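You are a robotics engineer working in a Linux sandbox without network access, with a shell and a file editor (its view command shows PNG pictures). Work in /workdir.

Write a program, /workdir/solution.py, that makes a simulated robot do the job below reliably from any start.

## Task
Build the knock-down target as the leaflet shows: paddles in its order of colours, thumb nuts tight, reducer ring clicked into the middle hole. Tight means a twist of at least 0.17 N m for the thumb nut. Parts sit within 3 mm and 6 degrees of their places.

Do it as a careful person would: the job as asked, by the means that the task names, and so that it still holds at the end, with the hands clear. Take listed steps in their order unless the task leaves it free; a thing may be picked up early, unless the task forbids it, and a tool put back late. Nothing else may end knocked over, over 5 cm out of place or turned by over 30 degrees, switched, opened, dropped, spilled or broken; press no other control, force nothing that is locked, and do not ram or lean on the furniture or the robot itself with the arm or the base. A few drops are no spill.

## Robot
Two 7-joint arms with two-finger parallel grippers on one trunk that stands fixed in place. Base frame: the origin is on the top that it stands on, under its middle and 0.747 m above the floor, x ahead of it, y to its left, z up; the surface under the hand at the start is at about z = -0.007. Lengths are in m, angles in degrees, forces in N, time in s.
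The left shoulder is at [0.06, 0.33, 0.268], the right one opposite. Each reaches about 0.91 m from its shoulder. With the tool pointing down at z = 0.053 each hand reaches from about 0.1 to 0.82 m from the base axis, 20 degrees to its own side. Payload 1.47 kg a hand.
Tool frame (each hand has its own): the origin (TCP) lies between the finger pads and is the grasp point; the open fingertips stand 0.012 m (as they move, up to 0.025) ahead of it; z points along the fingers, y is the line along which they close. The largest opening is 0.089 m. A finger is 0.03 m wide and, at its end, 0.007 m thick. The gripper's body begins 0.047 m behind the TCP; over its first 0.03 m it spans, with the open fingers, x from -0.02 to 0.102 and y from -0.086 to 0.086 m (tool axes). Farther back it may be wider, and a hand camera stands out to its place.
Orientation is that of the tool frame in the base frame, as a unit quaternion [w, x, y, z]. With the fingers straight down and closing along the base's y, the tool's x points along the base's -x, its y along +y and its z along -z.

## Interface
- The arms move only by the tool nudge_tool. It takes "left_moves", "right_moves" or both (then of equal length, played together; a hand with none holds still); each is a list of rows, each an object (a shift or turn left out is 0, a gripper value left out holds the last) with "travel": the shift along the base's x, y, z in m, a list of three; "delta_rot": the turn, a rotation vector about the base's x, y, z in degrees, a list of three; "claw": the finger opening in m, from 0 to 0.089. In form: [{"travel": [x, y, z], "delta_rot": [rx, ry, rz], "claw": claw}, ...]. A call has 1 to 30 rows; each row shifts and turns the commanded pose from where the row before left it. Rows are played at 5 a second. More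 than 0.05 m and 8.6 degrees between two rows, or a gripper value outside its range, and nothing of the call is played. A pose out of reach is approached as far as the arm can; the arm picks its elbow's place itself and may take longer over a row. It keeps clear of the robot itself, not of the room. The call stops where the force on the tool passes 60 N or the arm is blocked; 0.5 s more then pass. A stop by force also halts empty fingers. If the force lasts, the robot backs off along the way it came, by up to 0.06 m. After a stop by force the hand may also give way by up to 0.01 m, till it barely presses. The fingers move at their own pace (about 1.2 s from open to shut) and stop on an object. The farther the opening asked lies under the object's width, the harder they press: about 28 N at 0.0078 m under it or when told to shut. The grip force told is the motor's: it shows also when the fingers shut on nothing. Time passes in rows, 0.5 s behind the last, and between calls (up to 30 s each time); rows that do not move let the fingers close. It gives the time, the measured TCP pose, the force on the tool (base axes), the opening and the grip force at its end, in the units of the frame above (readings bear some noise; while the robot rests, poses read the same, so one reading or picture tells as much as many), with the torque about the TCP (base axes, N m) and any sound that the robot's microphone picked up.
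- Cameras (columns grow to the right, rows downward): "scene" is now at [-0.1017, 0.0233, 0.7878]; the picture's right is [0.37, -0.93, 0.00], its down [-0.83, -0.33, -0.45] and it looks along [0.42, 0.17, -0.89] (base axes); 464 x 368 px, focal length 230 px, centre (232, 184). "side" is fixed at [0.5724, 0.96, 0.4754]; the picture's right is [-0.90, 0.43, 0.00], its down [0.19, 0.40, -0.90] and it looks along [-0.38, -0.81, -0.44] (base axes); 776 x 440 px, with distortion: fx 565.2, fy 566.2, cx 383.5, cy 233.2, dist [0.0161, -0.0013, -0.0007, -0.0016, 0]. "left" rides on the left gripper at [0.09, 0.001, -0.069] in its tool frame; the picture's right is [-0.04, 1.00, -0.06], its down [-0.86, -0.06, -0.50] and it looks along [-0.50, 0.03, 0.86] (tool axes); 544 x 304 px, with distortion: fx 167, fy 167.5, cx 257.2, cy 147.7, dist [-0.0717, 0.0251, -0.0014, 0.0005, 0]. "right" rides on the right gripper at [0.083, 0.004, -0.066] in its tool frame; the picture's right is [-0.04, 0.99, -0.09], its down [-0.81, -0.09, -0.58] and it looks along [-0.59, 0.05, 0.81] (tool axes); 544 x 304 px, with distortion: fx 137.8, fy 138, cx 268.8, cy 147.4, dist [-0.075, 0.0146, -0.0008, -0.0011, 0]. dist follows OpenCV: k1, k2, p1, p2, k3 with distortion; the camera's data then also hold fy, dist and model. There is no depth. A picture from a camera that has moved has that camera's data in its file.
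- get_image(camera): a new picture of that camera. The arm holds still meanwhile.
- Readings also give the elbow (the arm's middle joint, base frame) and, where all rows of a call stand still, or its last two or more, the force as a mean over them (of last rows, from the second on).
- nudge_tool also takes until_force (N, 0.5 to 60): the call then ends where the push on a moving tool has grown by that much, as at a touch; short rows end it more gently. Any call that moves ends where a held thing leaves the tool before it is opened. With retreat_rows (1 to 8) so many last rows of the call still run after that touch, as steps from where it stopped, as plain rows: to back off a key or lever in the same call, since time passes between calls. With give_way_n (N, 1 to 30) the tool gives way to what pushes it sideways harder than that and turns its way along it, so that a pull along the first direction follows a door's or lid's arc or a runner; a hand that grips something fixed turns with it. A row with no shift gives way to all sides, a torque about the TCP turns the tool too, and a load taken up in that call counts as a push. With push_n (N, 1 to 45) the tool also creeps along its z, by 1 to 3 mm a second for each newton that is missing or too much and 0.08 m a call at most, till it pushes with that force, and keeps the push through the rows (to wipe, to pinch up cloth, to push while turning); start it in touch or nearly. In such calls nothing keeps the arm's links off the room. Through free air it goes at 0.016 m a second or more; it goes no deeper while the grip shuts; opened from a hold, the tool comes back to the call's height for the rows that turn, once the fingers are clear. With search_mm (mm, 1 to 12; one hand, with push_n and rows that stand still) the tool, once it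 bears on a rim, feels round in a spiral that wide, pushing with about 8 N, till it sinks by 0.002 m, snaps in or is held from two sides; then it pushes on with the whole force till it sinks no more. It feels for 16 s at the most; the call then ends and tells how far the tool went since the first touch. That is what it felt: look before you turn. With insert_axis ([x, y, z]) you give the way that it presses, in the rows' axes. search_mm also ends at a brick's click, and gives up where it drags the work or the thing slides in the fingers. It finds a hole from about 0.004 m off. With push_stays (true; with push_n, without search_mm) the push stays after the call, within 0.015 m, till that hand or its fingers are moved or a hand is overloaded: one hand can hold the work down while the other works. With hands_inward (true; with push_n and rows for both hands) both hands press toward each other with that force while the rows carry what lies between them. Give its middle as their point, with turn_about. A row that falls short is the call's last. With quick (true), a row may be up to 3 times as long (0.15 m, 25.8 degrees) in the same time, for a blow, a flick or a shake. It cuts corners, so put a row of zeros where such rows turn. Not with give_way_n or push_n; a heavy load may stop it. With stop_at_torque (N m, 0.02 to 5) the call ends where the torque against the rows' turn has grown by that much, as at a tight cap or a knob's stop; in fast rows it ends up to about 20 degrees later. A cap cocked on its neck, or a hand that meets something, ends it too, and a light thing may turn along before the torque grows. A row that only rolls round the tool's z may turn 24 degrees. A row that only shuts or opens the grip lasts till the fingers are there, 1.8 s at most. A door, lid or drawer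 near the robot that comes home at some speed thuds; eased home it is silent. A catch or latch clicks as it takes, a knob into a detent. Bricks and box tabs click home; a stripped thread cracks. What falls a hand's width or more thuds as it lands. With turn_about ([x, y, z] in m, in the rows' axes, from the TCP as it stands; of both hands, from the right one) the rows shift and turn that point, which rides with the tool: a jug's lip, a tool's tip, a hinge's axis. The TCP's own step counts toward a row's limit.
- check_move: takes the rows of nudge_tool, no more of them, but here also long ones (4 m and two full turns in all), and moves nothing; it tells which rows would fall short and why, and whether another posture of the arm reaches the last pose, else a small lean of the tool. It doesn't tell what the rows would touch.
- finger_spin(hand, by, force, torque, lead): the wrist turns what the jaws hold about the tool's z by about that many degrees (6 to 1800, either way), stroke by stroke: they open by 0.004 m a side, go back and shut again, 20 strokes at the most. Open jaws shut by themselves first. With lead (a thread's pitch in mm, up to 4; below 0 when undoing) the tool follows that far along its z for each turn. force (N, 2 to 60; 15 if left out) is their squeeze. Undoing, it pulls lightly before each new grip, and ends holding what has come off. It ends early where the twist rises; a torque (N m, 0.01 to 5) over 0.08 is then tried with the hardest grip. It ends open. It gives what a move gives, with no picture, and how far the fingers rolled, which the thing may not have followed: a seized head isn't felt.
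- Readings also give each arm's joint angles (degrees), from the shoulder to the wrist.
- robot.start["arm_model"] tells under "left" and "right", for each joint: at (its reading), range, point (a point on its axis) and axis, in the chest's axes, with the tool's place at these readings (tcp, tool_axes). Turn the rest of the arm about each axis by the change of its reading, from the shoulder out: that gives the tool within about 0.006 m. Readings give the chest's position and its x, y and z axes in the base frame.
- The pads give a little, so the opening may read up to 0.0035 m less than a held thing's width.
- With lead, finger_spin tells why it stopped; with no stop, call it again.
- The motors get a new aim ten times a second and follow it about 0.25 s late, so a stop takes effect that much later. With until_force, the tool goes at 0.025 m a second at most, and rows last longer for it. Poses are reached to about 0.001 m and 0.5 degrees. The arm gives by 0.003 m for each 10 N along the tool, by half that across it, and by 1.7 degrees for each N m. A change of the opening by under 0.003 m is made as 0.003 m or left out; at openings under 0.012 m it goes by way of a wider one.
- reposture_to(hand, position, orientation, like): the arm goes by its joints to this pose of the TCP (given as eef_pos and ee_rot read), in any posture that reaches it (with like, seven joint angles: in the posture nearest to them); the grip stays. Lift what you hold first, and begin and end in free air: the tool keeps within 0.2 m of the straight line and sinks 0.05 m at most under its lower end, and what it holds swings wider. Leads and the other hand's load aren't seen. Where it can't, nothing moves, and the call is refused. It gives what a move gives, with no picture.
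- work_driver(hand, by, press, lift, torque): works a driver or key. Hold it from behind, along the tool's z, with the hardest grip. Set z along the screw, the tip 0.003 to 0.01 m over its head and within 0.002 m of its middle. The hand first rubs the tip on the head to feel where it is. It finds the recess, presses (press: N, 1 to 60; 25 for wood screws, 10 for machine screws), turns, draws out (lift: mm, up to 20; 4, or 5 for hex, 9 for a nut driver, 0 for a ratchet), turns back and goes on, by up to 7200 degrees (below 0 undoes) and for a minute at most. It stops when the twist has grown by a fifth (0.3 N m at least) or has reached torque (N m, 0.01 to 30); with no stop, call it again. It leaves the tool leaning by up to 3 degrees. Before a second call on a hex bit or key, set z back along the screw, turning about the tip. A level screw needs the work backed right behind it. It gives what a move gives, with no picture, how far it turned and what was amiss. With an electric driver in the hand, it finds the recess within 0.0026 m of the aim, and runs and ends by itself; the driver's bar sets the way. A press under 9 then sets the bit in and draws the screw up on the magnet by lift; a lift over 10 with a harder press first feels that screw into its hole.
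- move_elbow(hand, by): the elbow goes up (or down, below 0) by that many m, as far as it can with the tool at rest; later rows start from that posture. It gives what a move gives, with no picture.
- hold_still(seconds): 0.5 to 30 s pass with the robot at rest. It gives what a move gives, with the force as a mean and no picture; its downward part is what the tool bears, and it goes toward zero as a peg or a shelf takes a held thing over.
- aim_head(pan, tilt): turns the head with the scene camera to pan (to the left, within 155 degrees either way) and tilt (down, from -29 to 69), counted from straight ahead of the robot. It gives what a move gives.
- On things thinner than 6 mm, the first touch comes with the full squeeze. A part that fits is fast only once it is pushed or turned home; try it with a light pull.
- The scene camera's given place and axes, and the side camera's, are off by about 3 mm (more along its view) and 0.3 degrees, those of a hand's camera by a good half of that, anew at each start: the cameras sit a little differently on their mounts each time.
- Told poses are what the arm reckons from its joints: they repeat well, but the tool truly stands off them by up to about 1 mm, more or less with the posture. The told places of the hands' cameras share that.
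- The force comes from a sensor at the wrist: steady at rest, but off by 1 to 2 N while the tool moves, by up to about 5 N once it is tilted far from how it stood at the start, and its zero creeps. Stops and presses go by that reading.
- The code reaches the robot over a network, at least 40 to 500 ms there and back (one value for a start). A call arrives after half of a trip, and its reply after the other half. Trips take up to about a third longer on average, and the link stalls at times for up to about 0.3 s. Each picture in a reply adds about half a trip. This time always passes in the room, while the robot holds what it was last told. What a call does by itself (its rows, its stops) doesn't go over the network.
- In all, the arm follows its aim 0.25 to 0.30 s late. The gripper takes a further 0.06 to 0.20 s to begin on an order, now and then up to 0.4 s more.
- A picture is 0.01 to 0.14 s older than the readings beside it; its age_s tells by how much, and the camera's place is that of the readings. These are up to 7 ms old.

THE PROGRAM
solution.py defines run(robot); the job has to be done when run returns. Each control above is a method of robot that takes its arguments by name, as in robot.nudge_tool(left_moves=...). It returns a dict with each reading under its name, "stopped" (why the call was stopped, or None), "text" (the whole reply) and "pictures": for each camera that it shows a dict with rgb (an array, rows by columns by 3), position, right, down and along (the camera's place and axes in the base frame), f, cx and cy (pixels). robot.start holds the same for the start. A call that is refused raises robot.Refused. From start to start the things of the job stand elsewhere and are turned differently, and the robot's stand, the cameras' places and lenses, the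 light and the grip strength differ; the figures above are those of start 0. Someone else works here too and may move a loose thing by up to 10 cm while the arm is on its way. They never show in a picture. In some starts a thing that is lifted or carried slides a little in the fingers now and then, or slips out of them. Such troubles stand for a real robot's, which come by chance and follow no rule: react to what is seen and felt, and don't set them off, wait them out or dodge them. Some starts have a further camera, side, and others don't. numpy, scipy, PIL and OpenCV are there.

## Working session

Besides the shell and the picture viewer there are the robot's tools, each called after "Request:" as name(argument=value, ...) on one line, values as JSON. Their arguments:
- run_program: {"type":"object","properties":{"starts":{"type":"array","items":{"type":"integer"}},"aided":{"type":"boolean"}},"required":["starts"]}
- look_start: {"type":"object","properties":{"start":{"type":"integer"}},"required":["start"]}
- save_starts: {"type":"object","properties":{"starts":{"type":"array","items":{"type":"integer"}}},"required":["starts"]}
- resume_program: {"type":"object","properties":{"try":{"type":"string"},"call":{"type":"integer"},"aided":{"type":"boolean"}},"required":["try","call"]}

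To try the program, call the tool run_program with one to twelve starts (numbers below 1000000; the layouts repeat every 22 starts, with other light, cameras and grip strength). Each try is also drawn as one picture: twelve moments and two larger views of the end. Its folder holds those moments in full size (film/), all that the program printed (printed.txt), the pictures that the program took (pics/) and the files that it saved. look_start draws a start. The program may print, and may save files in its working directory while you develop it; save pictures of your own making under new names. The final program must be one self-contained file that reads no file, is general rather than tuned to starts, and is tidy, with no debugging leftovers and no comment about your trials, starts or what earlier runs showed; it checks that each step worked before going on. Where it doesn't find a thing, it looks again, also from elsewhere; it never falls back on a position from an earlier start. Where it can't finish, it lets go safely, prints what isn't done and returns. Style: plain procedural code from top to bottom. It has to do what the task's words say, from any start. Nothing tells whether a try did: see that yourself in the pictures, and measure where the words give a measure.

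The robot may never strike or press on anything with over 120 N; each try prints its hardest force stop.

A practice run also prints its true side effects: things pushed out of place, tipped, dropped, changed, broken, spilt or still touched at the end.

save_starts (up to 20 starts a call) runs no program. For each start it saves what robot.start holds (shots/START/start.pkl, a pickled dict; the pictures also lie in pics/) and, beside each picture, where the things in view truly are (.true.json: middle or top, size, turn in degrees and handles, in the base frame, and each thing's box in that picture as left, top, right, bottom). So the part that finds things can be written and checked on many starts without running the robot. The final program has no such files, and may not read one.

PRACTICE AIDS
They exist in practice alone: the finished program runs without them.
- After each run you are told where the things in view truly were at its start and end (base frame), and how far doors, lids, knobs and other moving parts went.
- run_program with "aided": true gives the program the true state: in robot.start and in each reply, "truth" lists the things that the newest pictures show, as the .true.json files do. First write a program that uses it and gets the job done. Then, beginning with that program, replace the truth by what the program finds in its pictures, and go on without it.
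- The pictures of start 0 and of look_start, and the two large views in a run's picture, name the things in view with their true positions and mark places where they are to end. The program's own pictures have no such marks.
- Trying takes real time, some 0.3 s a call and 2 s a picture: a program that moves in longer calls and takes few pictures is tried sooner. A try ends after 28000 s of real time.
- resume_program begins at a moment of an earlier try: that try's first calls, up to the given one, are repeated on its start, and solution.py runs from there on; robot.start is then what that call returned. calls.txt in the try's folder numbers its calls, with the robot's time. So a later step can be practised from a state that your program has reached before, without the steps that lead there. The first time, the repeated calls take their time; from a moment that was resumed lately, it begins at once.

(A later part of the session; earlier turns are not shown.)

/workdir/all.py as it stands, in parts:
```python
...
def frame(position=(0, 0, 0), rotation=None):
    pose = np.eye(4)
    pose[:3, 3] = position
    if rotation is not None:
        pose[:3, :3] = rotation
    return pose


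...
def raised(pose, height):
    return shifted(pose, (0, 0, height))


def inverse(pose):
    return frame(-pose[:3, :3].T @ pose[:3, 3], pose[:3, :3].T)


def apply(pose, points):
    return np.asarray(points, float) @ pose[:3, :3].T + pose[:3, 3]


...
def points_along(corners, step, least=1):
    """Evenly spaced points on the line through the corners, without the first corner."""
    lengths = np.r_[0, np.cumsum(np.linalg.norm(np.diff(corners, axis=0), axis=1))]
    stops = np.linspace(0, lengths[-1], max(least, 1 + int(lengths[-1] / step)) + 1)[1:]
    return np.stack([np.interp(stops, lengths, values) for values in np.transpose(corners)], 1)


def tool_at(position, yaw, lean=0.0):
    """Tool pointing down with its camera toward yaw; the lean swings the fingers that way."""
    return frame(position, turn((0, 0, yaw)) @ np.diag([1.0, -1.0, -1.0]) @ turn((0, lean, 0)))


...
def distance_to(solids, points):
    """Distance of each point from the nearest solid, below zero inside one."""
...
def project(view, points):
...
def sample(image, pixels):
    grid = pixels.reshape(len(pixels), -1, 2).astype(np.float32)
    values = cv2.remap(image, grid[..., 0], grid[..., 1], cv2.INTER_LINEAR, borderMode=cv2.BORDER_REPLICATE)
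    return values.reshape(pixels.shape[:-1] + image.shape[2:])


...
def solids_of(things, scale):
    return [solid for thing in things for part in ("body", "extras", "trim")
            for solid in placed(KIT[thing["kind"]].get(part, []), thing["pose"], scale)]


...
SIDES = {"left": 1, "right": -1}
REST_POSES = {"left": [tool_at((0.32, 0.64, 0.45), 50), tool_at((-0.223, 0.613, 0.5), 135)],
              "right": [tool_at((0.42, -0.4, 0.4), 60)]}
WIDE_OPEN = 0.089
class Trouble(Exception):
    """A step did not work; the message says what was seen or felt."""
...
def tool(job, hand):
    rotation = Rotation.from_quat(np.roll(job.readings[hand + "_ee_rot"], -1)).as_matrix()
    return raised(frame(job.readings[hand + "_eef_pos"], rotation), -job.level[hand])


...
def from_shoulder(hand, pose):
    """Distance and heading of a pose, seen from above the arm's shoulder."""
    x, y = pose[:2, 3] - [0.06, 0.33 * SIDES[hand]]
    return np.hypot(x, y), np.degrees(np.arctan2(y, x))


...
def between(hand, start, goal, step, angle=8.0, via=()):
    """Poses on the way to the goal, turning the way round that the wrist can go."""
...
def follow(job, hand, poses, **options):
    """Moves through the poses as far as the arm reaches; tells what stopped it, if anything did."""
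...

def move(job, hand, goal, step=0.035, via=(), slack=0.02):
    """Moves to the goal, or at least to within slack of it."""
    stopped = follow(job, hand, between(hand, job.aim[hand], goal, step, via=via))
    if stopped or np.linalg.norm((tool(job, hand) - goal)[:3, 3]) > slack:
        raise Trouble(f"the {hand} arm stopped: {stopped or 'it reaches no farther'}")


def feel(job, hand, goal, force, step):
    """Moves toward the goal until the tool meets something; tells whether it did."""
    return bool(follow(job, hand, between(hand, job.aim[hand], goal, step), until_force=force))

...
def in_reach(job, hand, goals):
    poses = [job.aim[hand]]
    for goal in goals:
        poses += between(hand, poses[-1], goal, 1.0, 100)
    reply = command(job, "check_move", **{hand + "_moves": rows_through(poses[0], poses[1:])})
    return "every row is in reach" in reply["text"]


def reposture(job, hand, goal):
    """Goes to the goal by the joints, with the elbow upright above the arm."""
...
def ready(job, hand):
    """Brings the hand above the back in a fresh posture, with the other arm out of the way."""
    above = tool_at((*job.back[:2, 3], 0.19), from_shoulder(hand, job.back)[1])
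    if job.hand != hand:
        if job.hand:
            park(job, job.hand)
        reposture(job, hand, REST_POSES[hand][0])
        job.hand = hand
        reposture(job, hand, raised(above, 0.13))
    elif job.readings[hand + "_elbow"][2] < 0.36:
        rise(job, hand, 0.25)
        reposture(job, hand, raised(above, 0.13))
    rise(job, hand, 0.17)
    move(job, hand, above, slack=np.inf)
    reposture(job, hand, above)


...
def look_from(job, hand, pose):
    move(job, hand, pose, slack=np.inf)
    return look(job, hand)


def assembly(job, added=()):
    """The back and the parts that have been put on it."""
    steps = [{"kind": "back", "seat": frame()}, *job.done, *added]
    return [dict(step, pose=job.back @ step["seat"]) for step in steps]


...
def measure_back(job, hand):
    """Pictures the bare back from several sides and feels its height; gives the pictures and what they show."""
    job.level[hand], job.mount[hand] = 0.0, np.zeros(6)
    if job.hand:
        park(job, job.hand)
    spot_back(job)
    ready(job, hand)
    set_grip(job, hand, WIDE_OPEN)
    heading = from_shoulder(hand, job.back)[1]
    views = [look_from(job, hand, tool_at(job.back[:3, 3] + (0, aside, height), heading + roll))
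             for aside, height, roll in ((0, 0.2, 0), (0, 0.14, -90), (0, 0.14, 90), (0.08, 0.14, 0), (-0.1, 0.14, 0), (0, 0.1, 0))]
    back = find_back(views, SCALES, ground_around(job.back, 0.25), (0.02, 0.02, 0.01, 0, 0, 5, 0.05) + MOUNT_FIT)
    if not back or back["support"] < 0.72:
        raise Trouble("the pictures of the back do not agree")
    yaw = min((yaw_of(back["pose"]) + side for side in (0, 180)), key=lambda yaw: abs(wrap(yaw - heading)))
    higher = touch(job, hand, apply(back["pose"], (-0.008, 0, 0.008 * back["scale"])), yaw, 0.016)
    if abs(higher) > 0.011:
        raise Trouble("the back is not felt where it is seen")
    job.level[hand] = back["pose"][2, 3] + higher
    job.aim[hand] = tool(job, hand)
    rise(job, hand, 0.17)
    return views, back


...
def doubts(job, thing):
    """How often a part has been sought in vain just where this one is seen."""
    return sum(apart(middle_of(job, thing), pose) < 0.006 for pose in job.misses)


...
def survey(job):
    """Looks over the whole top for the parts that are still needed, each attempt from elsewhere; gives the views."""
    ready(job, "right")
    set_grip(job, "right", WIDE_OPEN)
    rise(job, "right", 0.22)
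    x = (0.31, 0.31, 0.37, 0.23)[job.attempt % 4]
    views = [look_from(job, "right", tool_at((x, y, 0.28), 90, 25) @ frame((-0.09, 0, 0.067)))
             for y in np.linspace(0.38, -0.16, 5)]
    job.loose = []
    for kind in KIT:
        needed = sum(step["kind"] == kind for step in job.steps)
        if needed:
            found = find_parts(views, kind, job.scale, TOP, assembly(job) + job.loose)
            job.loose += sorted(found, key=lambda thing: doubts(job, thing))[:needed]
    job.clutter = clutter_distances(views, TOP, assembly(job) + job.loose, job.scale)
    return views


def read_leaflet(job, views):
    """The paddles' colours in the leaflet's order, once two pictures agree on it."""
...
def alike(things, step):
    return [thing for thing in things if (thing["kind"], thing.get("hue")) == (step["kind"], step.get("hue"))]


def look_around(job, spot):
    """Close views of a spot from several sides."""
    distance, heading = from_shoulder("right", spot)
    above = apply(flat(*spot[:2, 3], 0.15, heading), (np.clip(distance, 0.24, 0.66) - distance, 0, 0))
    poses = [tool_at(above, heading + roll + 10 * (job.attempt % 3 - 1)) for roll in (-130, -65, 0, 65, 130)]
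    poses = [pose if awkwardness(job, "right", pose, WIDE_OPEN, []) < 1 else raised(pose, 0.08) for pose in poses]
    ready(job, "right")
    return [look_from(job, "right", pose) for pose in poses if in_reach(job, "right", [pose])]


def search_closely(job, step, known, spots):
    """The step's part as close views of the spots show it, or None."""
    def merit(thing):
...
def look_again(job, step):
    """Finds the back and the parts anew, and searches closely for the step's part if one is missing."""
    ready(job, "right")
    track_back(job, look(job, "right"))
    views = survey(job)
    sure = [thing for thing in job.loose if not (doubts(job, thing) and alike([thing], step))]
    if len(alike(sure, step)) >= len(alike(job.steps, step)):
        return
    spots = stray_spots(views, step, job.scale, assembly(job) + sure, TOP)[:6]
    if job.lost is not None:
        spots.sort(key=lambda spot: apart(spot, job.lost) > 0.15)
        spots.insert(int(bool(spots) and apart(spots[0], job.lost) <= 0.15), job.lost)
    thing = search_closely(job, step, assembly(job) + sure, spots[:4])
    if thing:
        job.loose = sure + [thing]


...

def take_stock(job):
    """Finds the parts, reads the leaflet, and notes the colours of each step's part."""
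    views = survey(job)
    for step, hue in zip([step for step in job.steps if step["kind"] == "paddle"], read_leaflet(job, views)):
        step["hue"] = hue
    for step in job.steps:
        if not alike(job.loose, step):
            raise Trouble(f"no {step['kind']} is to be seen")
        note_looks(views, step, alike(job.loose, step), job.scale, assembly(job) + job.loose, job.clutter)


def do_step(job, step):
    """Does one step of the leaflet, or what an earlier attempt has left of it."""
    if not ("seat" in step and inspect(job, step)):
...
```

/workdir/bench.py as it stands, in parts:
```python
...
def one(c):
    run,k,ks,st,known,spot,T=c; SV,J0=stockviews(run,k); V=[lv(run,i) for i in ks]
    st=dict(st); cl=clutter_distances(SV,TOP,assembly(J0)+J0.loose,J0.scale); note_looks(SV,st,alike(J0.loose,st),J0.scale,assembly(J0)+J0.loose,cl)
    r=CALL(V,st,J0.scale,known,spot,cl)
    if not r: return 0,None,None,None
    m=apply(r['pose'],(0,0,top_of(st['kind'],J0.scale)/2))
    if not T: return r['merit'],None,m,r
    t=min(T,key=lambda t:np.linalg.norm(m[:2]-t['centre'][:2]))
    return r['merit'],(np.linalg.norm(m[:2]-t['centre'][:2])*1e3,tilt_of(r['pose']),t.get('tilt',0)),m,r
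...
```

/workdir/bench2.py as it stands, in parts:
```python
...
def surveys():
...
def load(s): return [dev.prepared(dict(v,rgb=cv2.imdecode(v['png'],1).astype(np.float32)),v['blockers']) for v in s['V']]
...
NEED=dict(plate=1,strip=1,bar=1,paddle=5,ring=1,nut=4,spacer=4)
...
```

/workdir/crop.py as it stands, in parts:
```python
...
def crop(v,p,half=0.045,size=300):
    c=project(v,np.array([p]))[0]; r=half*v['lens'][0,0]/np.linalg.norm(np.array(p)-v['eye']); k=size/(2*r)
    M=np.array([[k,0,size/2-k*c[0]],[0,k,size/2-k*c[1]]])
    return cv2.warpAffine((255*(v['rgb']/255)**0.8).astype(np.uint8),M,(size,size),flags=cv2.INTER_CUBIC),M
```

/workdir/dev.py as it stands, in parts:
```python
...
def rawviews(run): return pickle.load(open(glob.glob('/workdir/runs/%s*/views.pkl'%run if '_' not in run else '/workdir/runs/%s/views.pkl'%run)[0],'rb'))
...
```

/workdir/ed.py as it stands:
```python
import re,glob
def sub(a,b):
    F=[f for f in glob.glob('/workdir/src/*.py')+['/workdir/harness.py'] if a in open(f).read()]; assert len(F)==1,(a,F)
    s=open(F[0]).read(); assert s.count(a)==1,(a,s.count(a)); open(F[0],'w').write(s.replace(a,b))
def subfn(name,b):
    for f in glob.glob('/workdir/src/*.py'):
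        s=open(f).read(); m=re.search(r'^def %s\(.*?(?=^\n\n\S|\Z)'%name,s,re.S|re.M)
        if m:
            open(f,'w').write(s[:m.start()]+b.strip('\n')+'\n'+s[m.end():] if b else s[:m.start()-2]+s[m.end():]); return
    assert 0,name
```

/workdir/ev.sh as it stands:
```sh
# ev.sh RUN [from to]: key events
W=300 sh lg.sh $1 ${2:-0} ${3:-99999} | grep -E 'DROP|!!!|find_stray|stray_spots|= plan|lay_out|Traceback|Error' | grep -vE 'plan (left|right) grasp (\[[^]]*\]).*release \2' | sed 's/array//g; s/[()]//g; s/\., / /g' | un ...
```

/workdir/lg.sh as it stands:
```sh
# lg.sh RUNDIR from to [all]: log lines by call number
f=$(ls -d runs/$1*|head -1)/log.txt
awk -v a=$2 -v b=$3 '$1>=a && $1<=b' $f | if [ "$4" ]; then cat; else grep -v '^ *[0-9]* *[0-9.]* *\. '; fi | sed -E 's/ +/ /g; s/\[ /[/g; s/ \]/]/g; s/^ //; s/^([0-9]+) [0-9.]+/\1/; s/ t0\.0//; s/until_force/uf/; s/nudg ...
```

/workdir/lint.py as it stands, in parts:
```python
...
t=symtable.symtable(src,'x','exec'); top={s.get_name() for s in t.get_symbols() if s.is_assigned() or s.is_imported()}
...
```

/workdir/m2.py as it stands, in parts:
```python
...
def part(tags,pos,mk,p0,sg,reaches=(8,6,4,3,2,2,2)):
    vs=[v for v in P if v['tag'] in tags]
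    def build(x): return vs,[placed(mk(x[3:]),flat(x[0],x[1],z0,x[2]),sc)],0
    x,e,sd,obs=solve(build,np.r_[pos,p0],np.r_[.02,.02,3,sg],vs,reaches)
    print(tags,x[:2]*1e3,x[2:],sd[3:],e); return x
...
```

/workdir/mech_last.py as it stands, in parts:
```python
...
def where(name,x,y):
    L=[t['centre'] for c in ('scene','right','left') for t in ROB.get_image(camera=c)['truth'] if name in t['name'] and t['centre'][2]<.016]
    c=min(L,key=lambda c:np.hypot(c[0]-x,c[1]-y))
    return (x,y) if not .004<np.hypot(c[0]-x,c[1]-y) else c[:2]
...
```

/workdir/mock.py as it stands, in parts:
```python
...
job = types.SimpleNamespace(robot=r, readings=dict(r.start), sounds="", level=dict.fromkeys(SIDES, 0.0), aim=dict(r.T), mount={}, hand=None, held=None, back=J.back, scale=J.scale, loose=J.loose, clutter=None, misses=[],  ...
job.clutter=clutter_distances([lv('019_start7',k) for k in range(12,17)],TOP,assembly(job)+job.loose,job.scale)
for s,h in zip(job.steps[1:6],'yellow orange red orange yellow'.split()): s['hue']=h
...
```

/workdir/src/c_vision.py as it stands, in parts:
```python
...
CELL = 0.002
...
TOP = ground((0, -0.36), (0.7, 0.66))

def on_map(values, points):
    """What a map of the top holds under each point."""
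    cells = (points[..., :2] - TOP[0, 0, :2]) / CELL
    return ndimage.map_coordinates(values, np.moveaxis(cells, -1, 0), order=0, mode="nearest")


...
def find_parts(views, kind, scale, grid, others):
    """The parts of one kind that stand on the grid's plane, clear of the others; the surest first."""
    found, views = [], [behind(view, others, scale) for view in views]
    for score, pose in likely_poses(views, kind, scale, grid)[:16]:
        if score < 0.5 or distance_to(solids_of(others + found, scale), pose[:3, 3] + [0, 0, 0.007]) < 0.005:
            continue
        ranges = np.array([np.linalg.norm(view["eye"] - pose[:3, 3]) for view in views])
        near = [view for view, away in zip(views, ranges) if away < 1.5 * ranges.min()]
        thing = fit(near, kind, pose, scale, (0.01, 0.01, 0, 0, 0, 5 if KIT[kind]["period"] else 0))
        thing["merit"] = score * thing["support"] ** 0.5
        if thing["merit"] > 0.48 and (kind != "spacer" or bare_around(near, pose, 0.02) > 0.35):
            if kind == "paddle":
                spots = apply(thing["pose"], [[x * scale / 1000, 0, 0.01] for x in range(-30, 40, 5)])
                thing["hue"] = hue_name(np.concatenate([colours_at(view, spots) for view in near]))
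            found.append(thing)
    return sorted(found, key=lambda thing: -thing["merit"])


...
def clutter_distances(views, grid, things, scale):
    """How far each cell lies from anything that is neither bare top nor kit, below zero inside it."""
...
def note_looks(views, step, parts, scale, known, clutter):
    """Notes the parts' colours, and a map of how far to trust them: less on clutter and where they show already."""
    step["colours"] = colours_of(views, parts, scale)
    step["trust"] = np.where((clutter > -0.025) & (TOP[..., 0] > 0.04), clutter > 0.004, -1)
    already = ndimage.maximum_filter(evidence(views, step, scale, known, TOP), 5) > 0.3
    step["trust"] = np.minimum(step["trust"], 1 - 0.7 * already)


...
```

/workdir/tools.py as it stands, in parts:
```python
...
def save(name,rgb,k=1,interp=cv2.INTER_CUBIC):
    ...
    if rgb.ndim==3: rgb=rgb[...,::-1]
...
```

```bash
cd /workdir; time python3 bench2.py strip paddle ring nut spacer
```

```text
 0 94/96  0/ 0 | 83/62 56/41 | 85/95  0/ 0 | 76/60  0/ 0 | 71/99 59/40
 1 92/94  0/ 0 | 88/66 57/29 | 93/97  0/ 0 | 89/67  0/ 0 | 88/80 65/46
 2 88/96  0/ 0 | 86/65 54/37 | 93/95  0/ 0 | 89/66  0/ 0 | 89/94 76/31
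 3 94/93 30/14 | 86/65 53/33 | 84/82 46/38 | 87/69 66/31 | 86/79 72/38
 4 92/98 32/37 | 79/78 48/34 | 88/99  0/ 0 | 84/71 64/27 | 89/82 57/50
 5 94/98  0/ 0 | 85/69 58/32 | 86/91  0/ 0 | 85/64  0/ 0 | 80/74 70/38
 6 93/97  0/ 0 | 88/65 54/50 | 94/93  0/ 0 | 86/65  0/ 0 | 89/85 70/56
 7 92/97  0/ 0 | 85/75 59/35 | 90/89  0/ 0 | 84/68  0/ 0 | 87/77 59/42
 8 90/93  0/ 0 | 83/68 59/25 | 91/91  0/ 0 | 89/59 72/63 | 87/74 63/29
 9 89/97  0/ 0 | 89/68 50/38 | 95/76  0/ 0 | 88/70  0/ 0 | 90/91 64/38
10 92/98  0/ 0 | 87/70 60/27 | 89/96  0/ 0 | 86/74  0/ 0 | 88/73 74/55
11 91/94  0/ 0 | 87/73 57/41 | 94/90  0/ 0 | 83/63  0/ 0 | 69/99 64/45
23 92/94  0/ 0 | 86/68 52/30 | 94/95  0/ 0 | 89/70  0/ 0 | 88/83 73/22
27 93/98  0/ 0 | 88/63 56/22 | 88/80  0/ 0 | 86/76  0/ 0 | 82/72 59/50
28 91/94  0/ 0 | 86/74 57/29 | 93/92  0/ 0 | 84/72  0/ 0 | 88/95 67/33
30 92/96  0/ 0 | 86/66 51/26 | 94/80  0/ 0 | 88/50  0/ 0 | 92/87 80/35
32 93/91  0/ 0 | 84/81 58/35 | 92/92  0/ 0 | 86/73  0/ 0 | 84/57 69/30
35 85/98  0/ 0 | 84/75 56/25 | 92/79  0/ 0 | 85/59  0/ 0 | 90/88 63/46
44 92/98  0/ 0 | 86/65 59/38 | 85/99  0/ 0 | 82/60  0/ 0 | 88/99 70/38
49 95/98  0/ 0 | 88/60 58/30 | 92/79  0/ 0 | 89/70  0/ 0 | 84/50 69/43
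56 93/99  0/ 0 | 86/63 55/37 | 92/96  0/ 0 | 87/72  0/ 0 | 83/97 60/38
57 91/94  0/ 0 | 89/72 56/24 | 95/76  0/ 0 | 86/64  0/ 0 | 89/81 59/52
58 92/99 31/48 | 87/67 56/40 | 86/71  0/ 0 | 84/80  0/ 0 | 91/96 68/41
59 89/96  0/ 0 | 86/63 55/35 | 93/92  0/ 0 | 89/71  0/ 0 | 90/79 81/38
60 92/97  0/ 0 | 86/66 55/48 | 91/87  0/ 0 | 87/72 67/37 | 91/97 69/50
61 93/98  0/ 0 | 87/65 50/57 | 93/96  0/ 0 | 89/68 64/69 | 89/95 74/30
real	2m6.818s
user	2m7.113s
sys	0m0.900s
```

```bash
cd /workdir && W=135 sh ev.sh 024_start61 640 1400 | head -24; for n in $(grep '!!!.*passed its limit' runs/024_start61/log.txt | awk '{print $1}'); do W=100 sh lg.sh 024_start61 $((n-3)) $n all | grep -v 'fit '|tail -4; echo; done
```

```text
665 = stray_spots [[368 296.], [246 402.], [128 466.], [646 -12.], [190 506.], [258 286.]]
687 = find_strays []
704 = find_strays [[224.5 518.6 49.7] y-87.5 t47.1 merit 0.11 True TRUE [232. 456.] y1.0 t0 z[-0.003, 0.019]]
723 !!! look_around the right arm stopped: @21 the force on the tool passed its limit at 73 N the readings are from after the stop; the
747 = stray_spots [[258 404.], [50 456.], [178 506.], [276 80.], [370 296.], [52 -20.]]
763 = find_strays [[231.9 456. 10.8] y90.6 merit 0.73 None TRUE [232. 456.] y1.0 t0 z[-0.003, 0.019]]
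800 = find_strays []
(2 x plan None) 818 > lay_out plate 
(1 x plan None) 826 !!! lay_out no hand can take the plate as it lies
855 = stray_spots [[388 84.], [370 300.], [698 -296.], [636 -360.], [630 288.], [252 404.]]
877 = find_strays []
905 !!! look_around the right arm stopped: @24 the force on the tool passed its limit at 80 N the readings are from after the stop; the
931 = stray_spots [[650 -18.], [250 402.], [142 504.], [52 450.], [368 296.], [256 286.]]
935 !!! look_around the right arm stopped: @21 the force on the tool passed its limit at 69 N the readings are from after the stop; the
959 = stray_spots [[128 486.], [246 404.], [618 298.], [386 82.], [52 -20.], [280 86.]]
982 = find_strays []
1028 !!! do_step no loose plate is to be seen
1053 = stray_spots [[274 78.], [262 404.], [372 294.], [334 460.], [212 506.], [66 562.]]
1075 = find_strays []
1092 = find_strays [[327.3 526.3 47.7] y-83.1 t38.5 merit 0.22 True TRUE [232. 456.] y1.0 t0 z[-0.003, 0.019]]
1115 = find_strays [[307.5 524.4 47.5] y90.8 t37.4 merit 0.34 True TRUE [232. 456.] y1.0 t0 z[-0.003, 0.019]]
1138 = find_strays []
1161 = find_strays [[348.1 523.6 47.] y-86.1 t36.8 merit 0.35 True TRUE [232. 456.] y1.0 t0 z[-0.003, 0.019]]
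1161 > lay_out plate 
721 . repos r 0 [322.1 185.4 190.2] y63.2 t0.2 F [0.5, -0.4, -0.3] M [0.07, 0.09, 0.02] g 0.0888 0.1
723 . r 21 [590.4 35. 170.6] y-83.8 t4.7 F [-4.1, -2.5, 3.3] M [0.1, -0.09, -0.06] g 0.088 0.1 E5/48
723 !!! look_around the right arm stopped: @21 the force on the tool passed its limit at 73 N (the r
723 > back_off

903 . repos r 0 [322.4 186.2 189.9] y63.2 t0.1 F [0.4, 0.2, -0.5] M [-0.01, 0.09, 0.01] g 0.0888 0.1
905 . r 26 [629.2 -191.1 157.8] y-104.6 t5.1 F [0.4, 1.4, 1.9] M [-0.15, 0.16, 0.02] g 0.0892 0.5 E6
905 !!! look_around the right arm stopped: @24 the force on the tool passed its limit at 80 N (the r
905 > back_off

933 . repos r 0 [322.4 185.8 189.8] y62.9 t0.4 F [0.4, 0.1, -0.7] M [-0.01, 0.09, 0.0] g 0.0888 0.0 
935 . r 21 [590. 30.2 171.4] y-81.8 t4.3 F [-2.0, -1.2, 1.8] M [-0.01, 0.0, -0.07] g 0.088 0.1 E5/48
935 !!! look_around the right arm stopped: @21 the force on the tool passed its limit at 69 N (the r
935 > back_off

1248 = look #220
1250 . r 9 [628.4 -376.5 156.1] y-75.0 t6.4 F [-2.6, 0.2, 1.3] M [-0.17, -0.25, -0.17] g 0.0888 0.0 
1250 !!! look_around the right arm stopped: @9 the force on the tool passed its limit at 60 N (the r
1250 > back_off

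1380 . repos r 0 [322.4 186.1 190.9] y63.0 t0.2 F [-0.4, -0.5, -1.0] M [0.1, -0.03, 0.02] g 0.0888 0
1382 . r 22 [592.3 27.9 170.9] y-91.2 t5.2 F [-5.8, -3.9, 5.3] M [0.08, -0.42, -0.1] g 0.0876 0.0 E6
1382 !!! look_around the right arm stopped: @22 the force on the tool passed its limit at 92 N (the 
1382 > back_off
```

View /workdir/runs/024_start61/film.png

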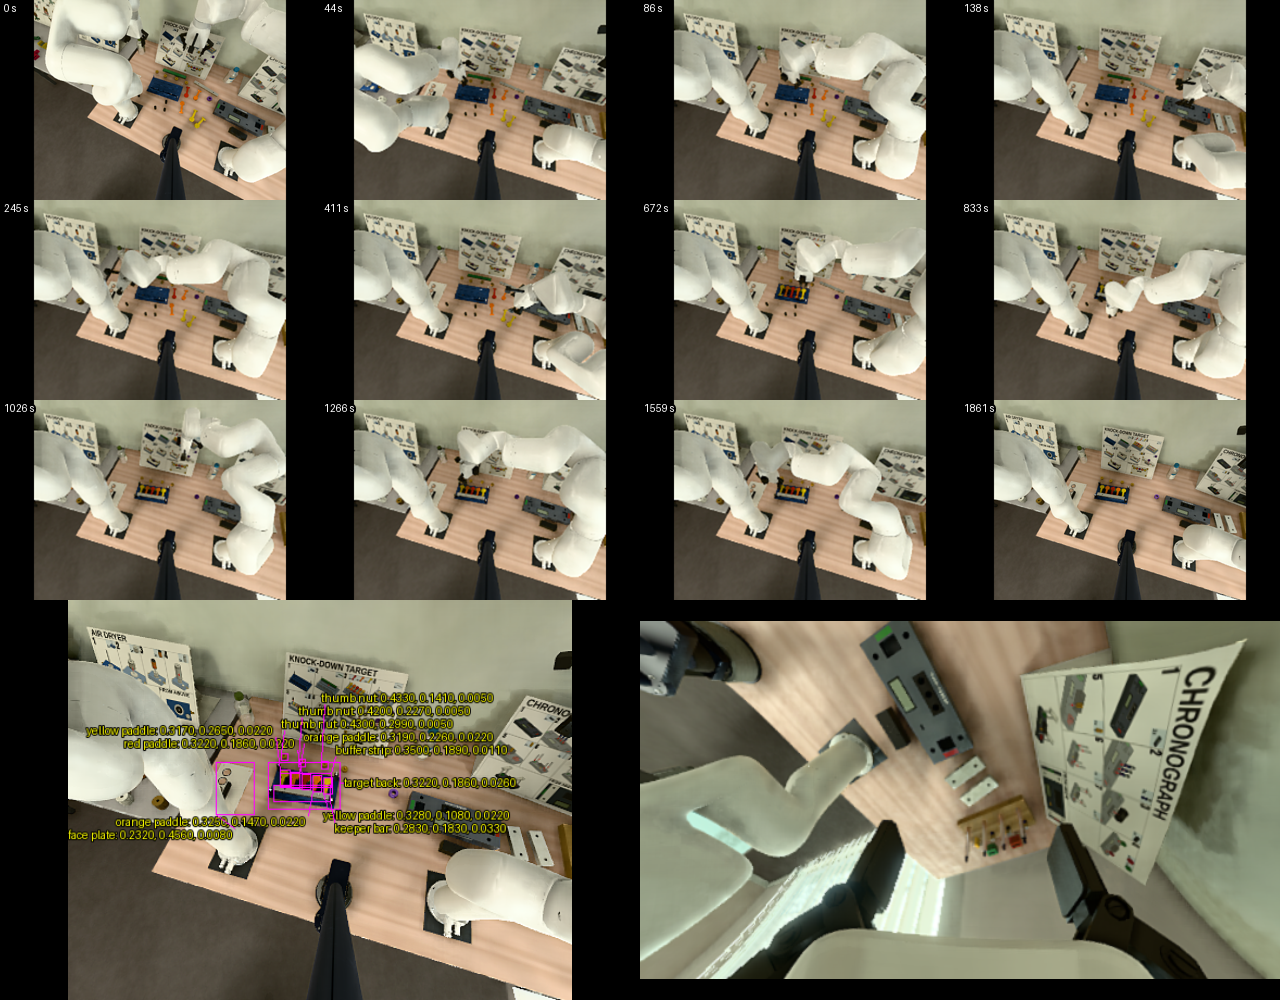

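```bash
cd /workdir && W=150 sh lg.sh 024_start57 100 200 all | grep -E 'strip|^10[2-5]' | head -24; W=130 sh lg.sh 024_start59 1055 1100 all | grep -E 'fit ring|^105[89]';  W=130 sh lg.sh 024_start60 466 510 all | grep -E 'fit plate|^47[01]'
```

```text
101 = fit strip sup 0.93 d [-0.6 0.4 0.] r[0. 0. 0.9] at [465.8 205.1 0.] y0.9 TRUE [466. 205.] y-89.0 t0 z[0.0, 0.012]
101 = find_parts strip [0.90 ]
102 . r 1 [465.7 205.5 114.4] y91.0 t0.1 F [0.1, -0.1, -0.2] M [0.02, 0.02, 0.02] g 0.0344 0.0 E-0/43 
103 . r 14 uf: 6 [466.1 205.6 49.] y91.0 t0.1 F [-0.2, -0.5, 0.4] M [0.1, -0.03, 0.04] g 0.0344 0.1 E-0/41 
104 . r 7 uf: 6 [467.1 205.7 35.3] y91.0 t0.3 F [0.3, -0.4, 1.6] M [0.07, 0.03, 0.02] g 0.0344 0.0 E-0/40 @7 TOUCH
104 !!! pick the fingers did not get hold of the strip
104 > back_off
105 . r 1 [465.6 205.5 34.7] y91.0 t0.3 F [0.8, -0.2, 2.2] M [0.05, 0.09, 0.02] g 0.0403 0.0 E-0/40 
106 > do_step strip (28, 0, 8)
106 > look_again strip (28, 0, 8)
130 = fit strip sup 0.98 d [0.4 0.7 0.] r[0. 0. 0.9] at [466.4 204.7 0.] y0.9 TRUE [466. 205.] y-89.0 t0 z[0.0, 0.012]
130 = find_parts strip [0.92 ]
152 = fit strip sup 0.61 d [-0.6 -0.6 -4.7] r[-0. -0. 0.8] at [466.3 178.5 -1.3] y0.9 TRUE [466. 205.] y-89.0 t0 z[0.0, 0.012]
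152 = fit strip sup 0.61 d [-1.9 0.9 -5.6] r[-2.8 15.6 0.6] at [467.4 180.2 -1.7] y0.8 t8.4 TRUE [466. 205.] y-89.0 t0 z[0.0, 0.012]
152 = fit strip sup 0.09 d [6.3 -0.1 2.6] r[-0. -0. 0.3] at [480.2 178.9 6.] y0.3 TRUE [466. 205.] y-89.0 t0 z[0.0, 0.012]
152 = fit strip sup 0.02 d [3.8 -0.8 0.9] r[0.5 1.4 -1.2] at [480.1 178.6 4.8] y-2.1 t22.9 TRUE [466. 205.] y-89.0 t0 z[0.0, 0.012]
152 = fit strip sup 0.02 d [-3.6 0.1 -0.6] r[0. 0. -0.3] at [456.3 179.2 2.8] y-0.3 TRUE [466. 205.] y-89.0 t0 z[0.0, 0.012]
152 = fit strip sup 0.01 d [-2.9 -0.4 -0.8] r[-3.4 -1.1 -0.8] at [459.4 179. 3.2] y0.1 t25.2 TRUE [466. 205.] y-89.0 t0 z[0.0, 0.012]
152 = fit strip sup 0.63 d [-0.8 0.1 -4.6] r[-0. -0. 0.8] at [466.1 186.2 -1.2] y0.9 TRUE [466. 205.] y-89.0 t0 z[0.0, 0.012]
152 = fit strip sup 0.64 d [-2.1 3. -5.6] r[-2.7 15.8 0.7] at [467.2 189.4 -1.6] y0.9 t8.2 TRUE [466. 205.] y-89.0 t0 z[0.0, 0.012]
152 = fit strip sup 0.59 d [-0.6 1. -4.7] r[-0. -0. 0.9] at [466.3 173. -1.3] y0.9 TRUE [466. 205.] y-89.0 t0 z[0.0, 0.012]
152 = fit strip sup 0.58 d [-1.8 2.2 -5.6] r[-2.7 15.2 0.7] at [467.5 174.6 -1.7] y0.8 t8.8 TRUE [466. 205.] y-89.0 t0 z[0.0, 0.012]
152 = fit strip sup 0.23 d [1.7 2. -5.7] r[-0. 0. -1.8] at [463.4 179.4 9.1] y-88.9 t90.0 TRUE [466. 205.] y-89.0 t0 z[0.0, 0.012]
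152 = fit strip sup 0.49 d [-1.4 2. -2.9] r[2.7 -13.9 0.6] at [461.4 179.4 8.5] y-0.3 t39.7 TRUE [466. 205.] y-89.0 t0 z[0.0, 0.012]
1055 = fit ring sup 0.74 d [-0.4 1.3 0.] r[0. 0. 0.] at [418.5 -207.2 0.] y0.0 
1058 . r 7 uf: 6 [418.5 -207.6 34.1] y90.0 t0.3 F [-0.4, 0.5, 2.4] M [-0.09, -0.07, -0.01] g 0.0452 0.0 E1/55 
1059 . r 1 [418.5 -207.5 34.3] y90.0 t0.2 F [-0.3, 0.4, 2.1] M [-0.08, -0.05, -0.01] g 0.0264 0.1 E1/55 
1059 !!! pick the fingers did not get hold of the ring
1059 > back_off
1084 = fit ring sup 1.00 d [1. 0.7 0.] r[0. 0. 0.] at [495. -251.3 0.] y0.0 
1095 = fit ring sup 0.72 d [0.9 0.1 0.] r[0. 0. 0.] at [493.9 -251.2 0.] y0.0 
467 = fit plate sup 0.99 d [1. 0.2 0.] r[0. 0. 0.3] at [365.6 371.9 0.] y96.3 TRUE [365. 371.] y6.0 t0 z[-0.003, 0.018]
470 . l 7 uf: 6 [366.8 363.6 30.9] y6.3 t0.3 F [0.5, -0.9, 0.6] M [0.13, 0.09, 0.0] g 0.0216 0.0 E1/56 
471 . l 1 [366.7 363.8 31.] y6.3 t0.4 F [0.4, -0.8, 0.1] M [0.12, 0.07, -0.01] g 0.0029 0.1 E1/56 
471 !!! pick the fingers did not get hold of the plate
471 > back_off
501 = fit plate sup 0.98 d [0.7 0.6 0.] r[0. 0. 1.3] at [290.7 394.6 0.] y97.3 TRUE [291. 394.] y7.0 t0 z[-0.003, 0.018]
```

```bash
cd /workdir && W=150 sh lg.sh 024_start57 152 240 all | grep -E '= plan|!!!|uf|find_str' | head -12; cat > t10.py <<'E'
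from t9 import *
run='024_start57'; R=rawviews(run); ims=[]
for k in [i for i in range(len(R)) if 130<R[i]['n']<153 or R[i]['n']==101]:
    v=lv(run,k); im,M=crop(v,(.475,.205,.01),.06,300)
    T=tool_at((.4671,.2057,.0353),91)
    for s in (-1,1):
        q=project(v,apply(T,np.array([(-15,s*17,24.7),(15,s*17,24.7),(15,s*24,24.7),(-15,s*24,24.7)])/1000))
        cv2.polylines(im,[np.round(np.c_[q,np.ones(4)]@M.T).astype(np.int32)],True,(255,0,0),1)
    ims.append(im)
save('a',np.hstack(ims[:4]))
E
python3 t10.py
```

```text
152 = find_strays [[465.8 204.5 6.] y0.8 merit 0.79 None TRUE [466. 205.] y-89.0 t0 z[0.0, 0.012]]
158 = plan right grasp [466.1 189.2 29.5] y90.9 release [328.5 166.3 37.6] y92.6 t0.0 w24 checks 8
164 !!! pick the strip is no longer where it was seen
212 = find_strays [[465.9 204.2 6.] y-179.2 merit 0.85 None TRUE [466. 205.] y-89.0 t0 z[0.0, 0.012]]
218 = plan right grasp [465.9 204.2 29.5] y90.8 release [328.5 166.5 37.6] y92.7 t0.0 w24 checks 8
226 . r 13 uf: 6 [465.5 205.2 49.1] y90.9 t0.3 F [-0.1, -0.8, 0.7] M [0.14, -0.02, 0.02] g 0.0347 0.2 E-1/41 
227 . r 7 uf: 6 [465.5 204.6 29.2] y90.9 t0.3 F [-0.3, -1.1, 0.2] M [0.19, -0.06, 0.02] g 0.0347 0.0 E-0/40 
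233 . r 13 uf: 6 [328.7 166.2 50.2] y92.9 F [0.0, -0.9, -0.1] M [0.16, -0.02, 0.03] g 0.0244 23.1 E-1/49 TRUE [329. 165.] y-87.0 t0 z[0.02, 0.033]
235 . r 12 uf: 6 [329. 165.9 37.7] y92.9 t0.2 F [-0.1, -1.4, 1.2] M [0.12, 0.03, 0.02] g 0.0244 23.5 E-1/49 TRUE [329. 165.] y-87.0 t0 z[0.008, 0.02] 
```

View /workdir/v/a.png

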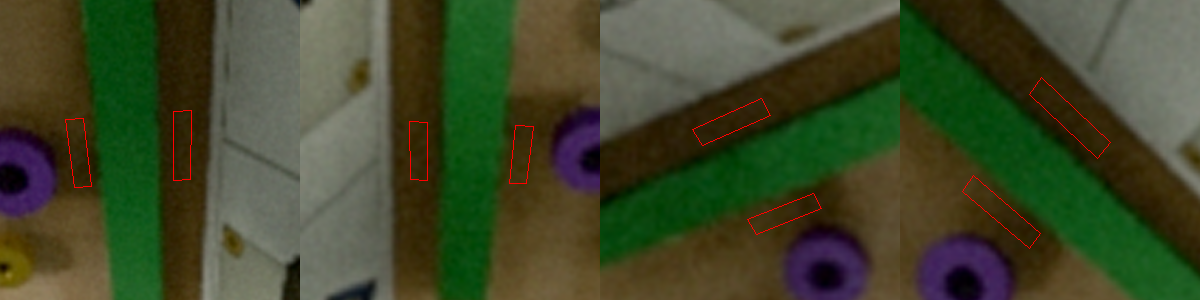

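```bash
cd /workdir && python3 - <<'E'
from ed import *
sub('''REST_POSES = {"left": [tool_at((0.32, 0.64, 0.45), 50), tool_at((-0.223, 0.613, 0.5), 135)],
''','''REST_POSES = {"left": [tool_at((0.32, 0.64, 0.45), 50), tool_at((-0.223, 0.613, 0.5), 135),
                       tool_at((-0.471, 0.472, 0.42), 165)],
''')
sub('''        reposture(job, hand, REST_POSES[hand][0])
        job.hand = hand
        reposture(job, hand, raised(above, 0.13))
''','''        job.hand = hand
        for pose in REST_POSES[hand][-2::-1] + [raised(above, 0.13)]:
            reposture(job, hand, pose)
''')
subfn('move','''def move(job, hand, goal, step=0.035, via=(), slack=0.02):
    """Moves to the goal, or at least to within slack of it; where a way is cut short, it goes on straight."""
    for corners in (via, ()):
        stopped = follow(job, hand, between(hand, job.aim[hand], goal, step, via=corners))
        if stopped and "left the tool" not in stopped:
            raise Trouble(f"the {hand} arm stopped: {stopped}")
        if not stopped and np.linalg.norm((tool(job, hand) - goal)[:3, 3]) < slack:
            return
    raise Trouble(f"the {hand} arm reaches no farther")
''')
sub('''    job.clutter = clutter_distances(views, TOP, assembly(job) + job.loose, job.scale)
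    return views
''','''    return views
''')
subfn('take_stock','''def take_stock(job):
    """Finds the parts and the clutter around them, reads the leaflet, and notes the looks of each step's part."""
    views = survey(job)
    if len(job.loose) < len(job.steps) and job.attempt < 4:
        raise Trouble("not all of the kit's parts are to be seen")
    job.clutter = clutter_distances(views, TOP, assembly(job) + job.loose, job.scale)
    for step, hue in zip([step for step in job.steps if step["kind"] == "paddle"], read_leaflet(job, views)):
        step["hue"] = hue
    for step in job.steps:
        if not alike(job.loose, step):
            raise Trouble(f"no {step['kind']} is to be seen")
        note_looks(views, step, alike(job.loose, step), job.scale, assembly(job) + job.loose, job.clutter)
''')
subfn('look_around','''def look_around(job, spot):
    """Views of a spot from several sides, from as near as the hand stays in reach and clear of the clutter."""
    above = job.back
    for point in points_along([job.back[:3, 3], spot[:3, 3] * (1, 1, 0)], 0.01):
        if on_map(job.clutter, point) < 0.1 or not 0.24 < from_shoulder("right", frame(point))[0] < 0.68:
            break
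        above = frame(point)
    heading = from_shoulder("right", above)[1] + 10 * (job.attempt % 3 - 1)
    poses = [tool_at((*above[:2, 3], 0.15), heading + roll) for roll in (-130, -65, 0, 65, 130)]
    ready(job, "right")
    return [look_from(job, "right", pose) for pose in poses if in_reach(job, "right", [pose])]
''')
sub('''    step["trust"] = np.where((clutter > -0.025) & (TOP[..., 0] > 0.04), clutter > 0.004, -1)
''','''    near_open_top = CELL * ndimage.distance_transform_edt(clutter < 0.07) < 0.095
    step["trust"] = np.where(near_open_top & (TOP[..., 0] > 0.04), clutter > 0.004, -1)
''')
sub('''    sure = [thing for thing in job.loose if not (doubts(job, thing) and alike([thing], step))]
''','''    sure = [thing for thing in job.loose if not alike([thing], step) or doubts(job, thing) <= (thing["merit"] > 0.8)]
''')
sub('''        if thing["merit"] > 0.48 and (kind''','''        enough = 0.6 if kind in ("plate", "strip", "bar") else 0.48
        if thing["merit"] > enough and (kind''')
E
python3 lint.py; cat > t10.py <<'E'
from bench2 import *
S=surveys(); ims=[]
for st in (61,57,49,58,35,27,10,4,59):
    s=S[st]; V=load(s); known=[dict(kind='back',pose=s['back'])]
    for kind in NEED: known+=find_parts(V,kind,s['scale'],TOP,known)[:NEED[kind]]
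    cl=clutter_distances(V,TOP,known,s['scale']); step=dict(kind='spacer'); note_looks(V,step,[t for t in known if t['kind']=='spacer'],s['scale'],known,cl)
    print(st,len(known),on_map(cl,s['back'][:3,3][None]),min(on_map(step['trust'],t['pose'][None,:3,3])[0] for t in known))
    w=[sample(v['clear'],project(v,TOP))/((TOP-v['eye'])**2).sum(-1)**4 for v in V]
    im=sum(sample(v['rgb'],project(v,TOP))*a[...,None] for v,a in zip(V,w))/(sum(w)[...,None]+1e-9)
    im[step['trust']<0]*=(1,.4,.4); im[step['trust']==0]*=(1,1,.2); im[abs(cl-.1)<.002]=(0,255,0); im[abs(cl)<.0025]=(0,0,255)
    ims.append(cv2.resize(im.astype(np.uint8)[::-1,::-1],(420,288),interpolation=cv2.INTER_AREA))
save('a',np.vstack([np.hstack(ims[i:i+3]) for i in (0,3,6)]))
print(on_map(cl,np.array([.3,.2,0.])))
E
python3 t10.py
```

```text
unused set()
long [404, 602, 964, 1067] 1647
61 18 [0.2] 1.0
57 18 [0.2] 1.0
49 18 [0.16] 1.0
58 18 [0.22] 1.0
35 18 [0.2] 1.0
27 18 [0.16] 1.0
10 18 [0.2] 1.0
4 18 [0.19] 1.0
59 18 [0.2] 1.0Traceback (most recent call last):
  File "/workdir/t10.py", line 13, in <module>
    print(on_map(cl,np.array([.3,.2,0.])))
          ~~~~~~^^^^^^^^^^^^^^^^^^^^^^^^^
  File "all.py", line 428, in on_map
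    return ndimage.map_coordinates(values, np.moveaxis(cells, -1, 0), order=0, mode="nearest")
           ~~~~~~~~~~~~~~~~~~~~~~~^^^^^^^^^^^^^^^^^^^^^^^^^^^^^^^^^^^^^^^^^^^^^^^^^^^^^^^^^^^^
    raise RuntimeError('input and output rank must be > 0')
RuntimeError: input and output rank must be > 0
```

View /workdir/v/a.png

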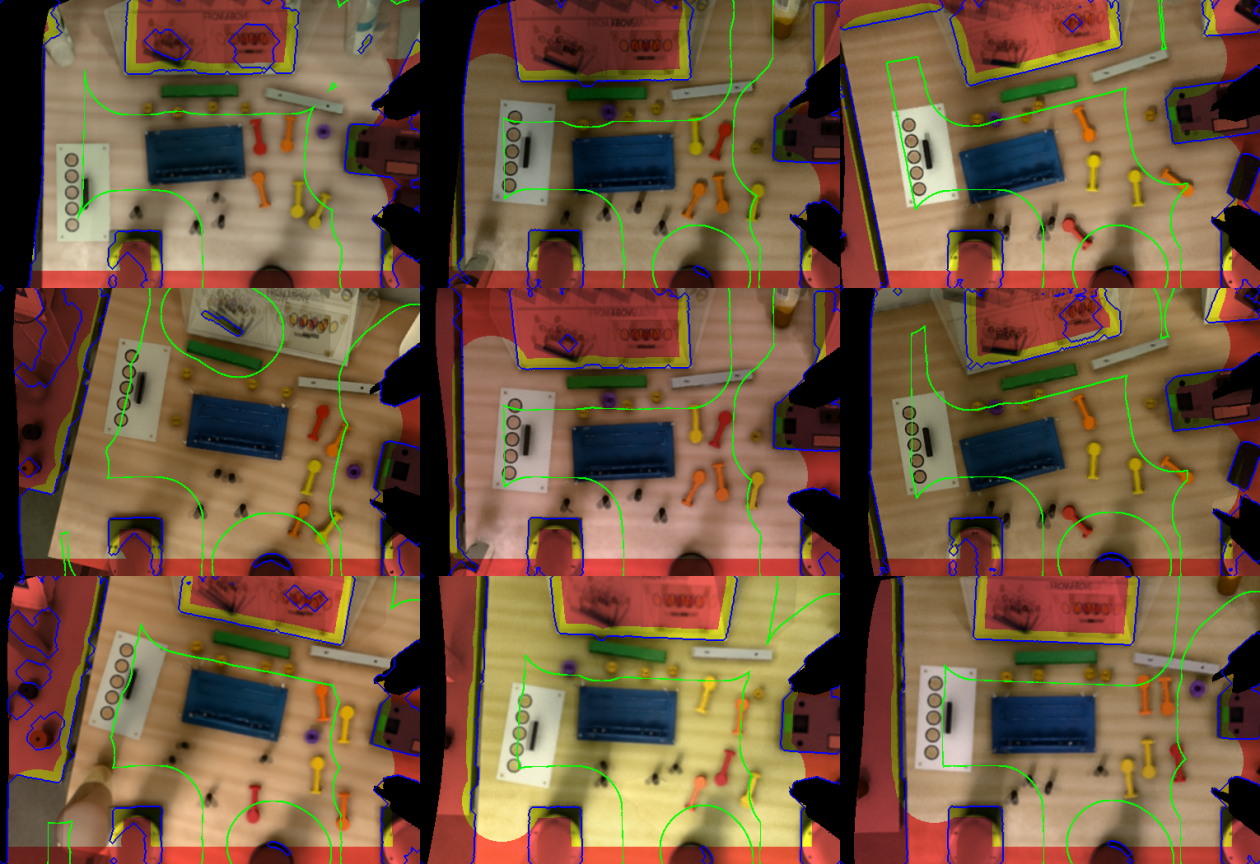

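```bash
cd /workdir && python3 - <<'E'
from ed import *
subfn('on_map','''def on_map(values, points):
    """What a map of the top holds under each point."""
    cells = np.clip(np.round((points[..., :2] - TOP[0, 0, :2]) / CELL).astype(int), 0, np.array(values.shape) - 1)
    return values[cells[..., 0], cells[..., 1]]
''')
E
cat > t11.py <<'E'
from bench2 import *
for st,s in sorted(surveys().items()):
    V=load(s); known=[dict(kind='back',pose=s['back'])]+s['loose']; d=distance_to(solids_of(known,s['scale']),TOP); L=apply(inverse(s['back']),TOP)
    tot=0;W=0
    for v in V:
        rgb=v['rgb']; red,green,blue=cv2.split(cv2.GaussianBlur(rgb,(0,0),.6)+4); cool=blue/red
        woody=(cool>.25)&(cool<.76)&(green>.65*red)&(green<red)&(red>50); r,g,b=np.median(rgb[woody],0)+4; wp=(g+b)/r
        p=(green+blue-wp*red)/(2-wp)/red; q=project(v,TOP); w=sample(v['clear'],q)/((TOP-v['eye'])**2).sum(-1)**2
        tot=tot+w*sample(np.clip(p,-1,1),q); W=W+w
    P=tot/(W+1e-9); wood=(d>.02)&(d<.06)&(L[...,0]<.17)&(TOP[...,0]>.15)&(TOP[...,1]>-.1)&(TOP[...,1]<.5); leaf=(L[...,0]>.24)&(L[...,0]<.3)&(abs(L[...,1])<.13)
    print(st,'wood 50/95/99',np.percentile(P[wood],[50,95,99]),'leaf 15/50',np.percentile(P[leaf],[15,50]))
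E
python3 t11.py
```

```text
0 wood 50/95/99 [0.02 0.29 0.37] leaf 15/50 [0.3 0.9]
1 wood 50/95/99 [0.02 0.19 0.22] leaf 15/50 [0.62 0.79]
2 wood 50/95/99 [-0.11  0.06  0.11] leaf 15/50 [-0.26  0.18]
3 wood 50/95/99 [0.05 0.24 0.27] leaf 15/50 [0.73 0.96]
4 wood 50/95/99 [0.01 0.11 0.14] leaf 15/50 [0.54 0.83]
5 wood 50/95/99 [-0.02  0.09  0.13] leaf 15/50 [-0.24  0.33]
6 wood 50/95/99 [-0.01  0.19  0.26] leaf 15/50 [0.53 0.78]
7 wood 50/95/99 [-0.    0.11  0.14] leaf 15/50 [0.27 0.64]
8 wood 50/95/99 [0.14 0.34 0.38] leaf 15/50 [0.55 0.81]
9 wood 50/95/99 [0.1  0.32 0.36] leaf 15/50 [0.34 0.7 ]
10 wood 50/95/99 [-0.07  0.39  0.64] leaf 15/50 [0.32 0.6 ]
11 wood 50/95/99 [-0.02  0.12  0.17] leaf 15/50 [0.15 0.57]
23 wood 50/95/99 [-0.02  0.08  0.11] leaf 15/50 [0.26 0.49]
27 wood 50/95/99 [-0.04  0.09  0.12] leaf 15/50 [-0.31  0.53]
28 wood 50/95/99 [0.02 0.13 0.16] leaf 15/50 [0.5  0.73]
30 wood 50/95/99 [0.03 0.14 0.19] leaf 15/50 [0.69 0.83]
32 wood 50/95/99 [0.04 0.59 0.82] leaf 15/50 [0.37 0.68]
35 wood 50/95/99 [0.03 0.22 0.25] leaf 15/50 [0.1  0.58]
44 wood 50/95/99 [-0.08  0.08  0.12] leaf 15/50 [0.14 0.53]
49 wood 50/95/99 [0.02 0.15 0.18] leaf 15/50 [-0.11  0.66]
56 wood 50/95/99 [0.03 0.17 0.21] leaf 15/50 [0.57 0.67]
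57 wood 50/95/99 [0.02 0.24 0.28] leaf 15/50 [0.14 0.77]
58 wood 50/95/99 [-0.15 -0.02  0.04] leaf 15/50 [0.11 0.42]
59 wood 50/95/99 [0.02 0.14 0.16] leaf 15/50 [0.37 0.7 ]
60 wood 50/95/99 [-0.02  0.16  0.18] leaf 15/50 [0.32 0.62]
61 wood 50/95/99 [0.1  0.25 0.29] leaf 15/50 [0.39 0.74]
```

```bash
cd /workdir && python3 - <<'E'
from ed import *
subfn('clutter_distances','''def clutter_distances(views, things, scale):
    """How far each cell of the top lies from anything that is neither bare wood nor kit, below zero inside it."""
    colours, weights = 0, 1e-6
    for view in views:
        pixels = project(view, TOP)
        weight = (sample(view["clear"], pixels) / ((TOP - view["eye"]) ** 2).sum(-1) ** 2)[..., None]
        colours, weights = colours + weight * sample(view["rgb"], pixels), weights + weight
    red, green, blue = cv2.split(colours / weights)
    from_kit, warmth = distance_to(solids_of(things, scale), TOP), (2 * red - green - blue) / (red + 1)
    wood = (from_kit > 0.02) & (from_kit < 0.06)
    bare = (warmth > 0.65 * np.median(warmth[wood])) & (red > 0.3 * np.median(red[wood]))
    clutter = ndimage.binary_opening(~bare & (from_kit > 0.012), iterations=3)
    clutter = ndimage.binary_fill_holes(clutter | ndimage.binary_closing(clutter, iterations=10))
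    return CELL * (ndimage.distance_transform_edt(~clutter) - ndimage.distance_transform_edt(clutter))
''')
sub('clutter_distances(views, TOP, assembly','clutter_distances(views, assembly')
E
sed -i 's/clutter_distances(SV,TOP,/clutter_distances(SV,/' bench.py t9.py; sed -i 's/range(12,17)\],TOP,/range(12,17)],/' mock.py
python3 lint.py; cat > t10.py <<'E'
from bench2 import *
S=surveys(); ims=[]
for st,s in sorted(S.items())[1:]:
    V=load(s); known=[dict(kind='back',pose=s['back'])]+s['loose']
    cl=clutter_distances(V,known,s['scale'])
    w=[sample(v['clear'],project(v,TOP))/((TOP-v['eye'])**2).sum(-1)**4 for v in V]
    im=sum(sample(v['rgb'],project(v,TOP))*a[...,None] for v,a in zip(V,w))/(sum(w)[...,None]+1e-9)
    im[cl<0]=im[cl<0]*.5+(120,0,0); im[abs(cl-.1)<.002]=(0,255,0)
    im=cv2.resize(im.astype(np.uint8)[::-1,::-1],(255,175),interpolation=cv2.INTER_AREA); cv2.putText(im,str(st),(2,15),0,.5,(255,255,255)); ims.append(im)
save('a',np.vstack([np.hstack(ims[i:i+5]) for i in range(0,25,5)]))
E
python3 t10.py
```

```text
unused set()
long [404, 608, 970, 1073] 1653
```

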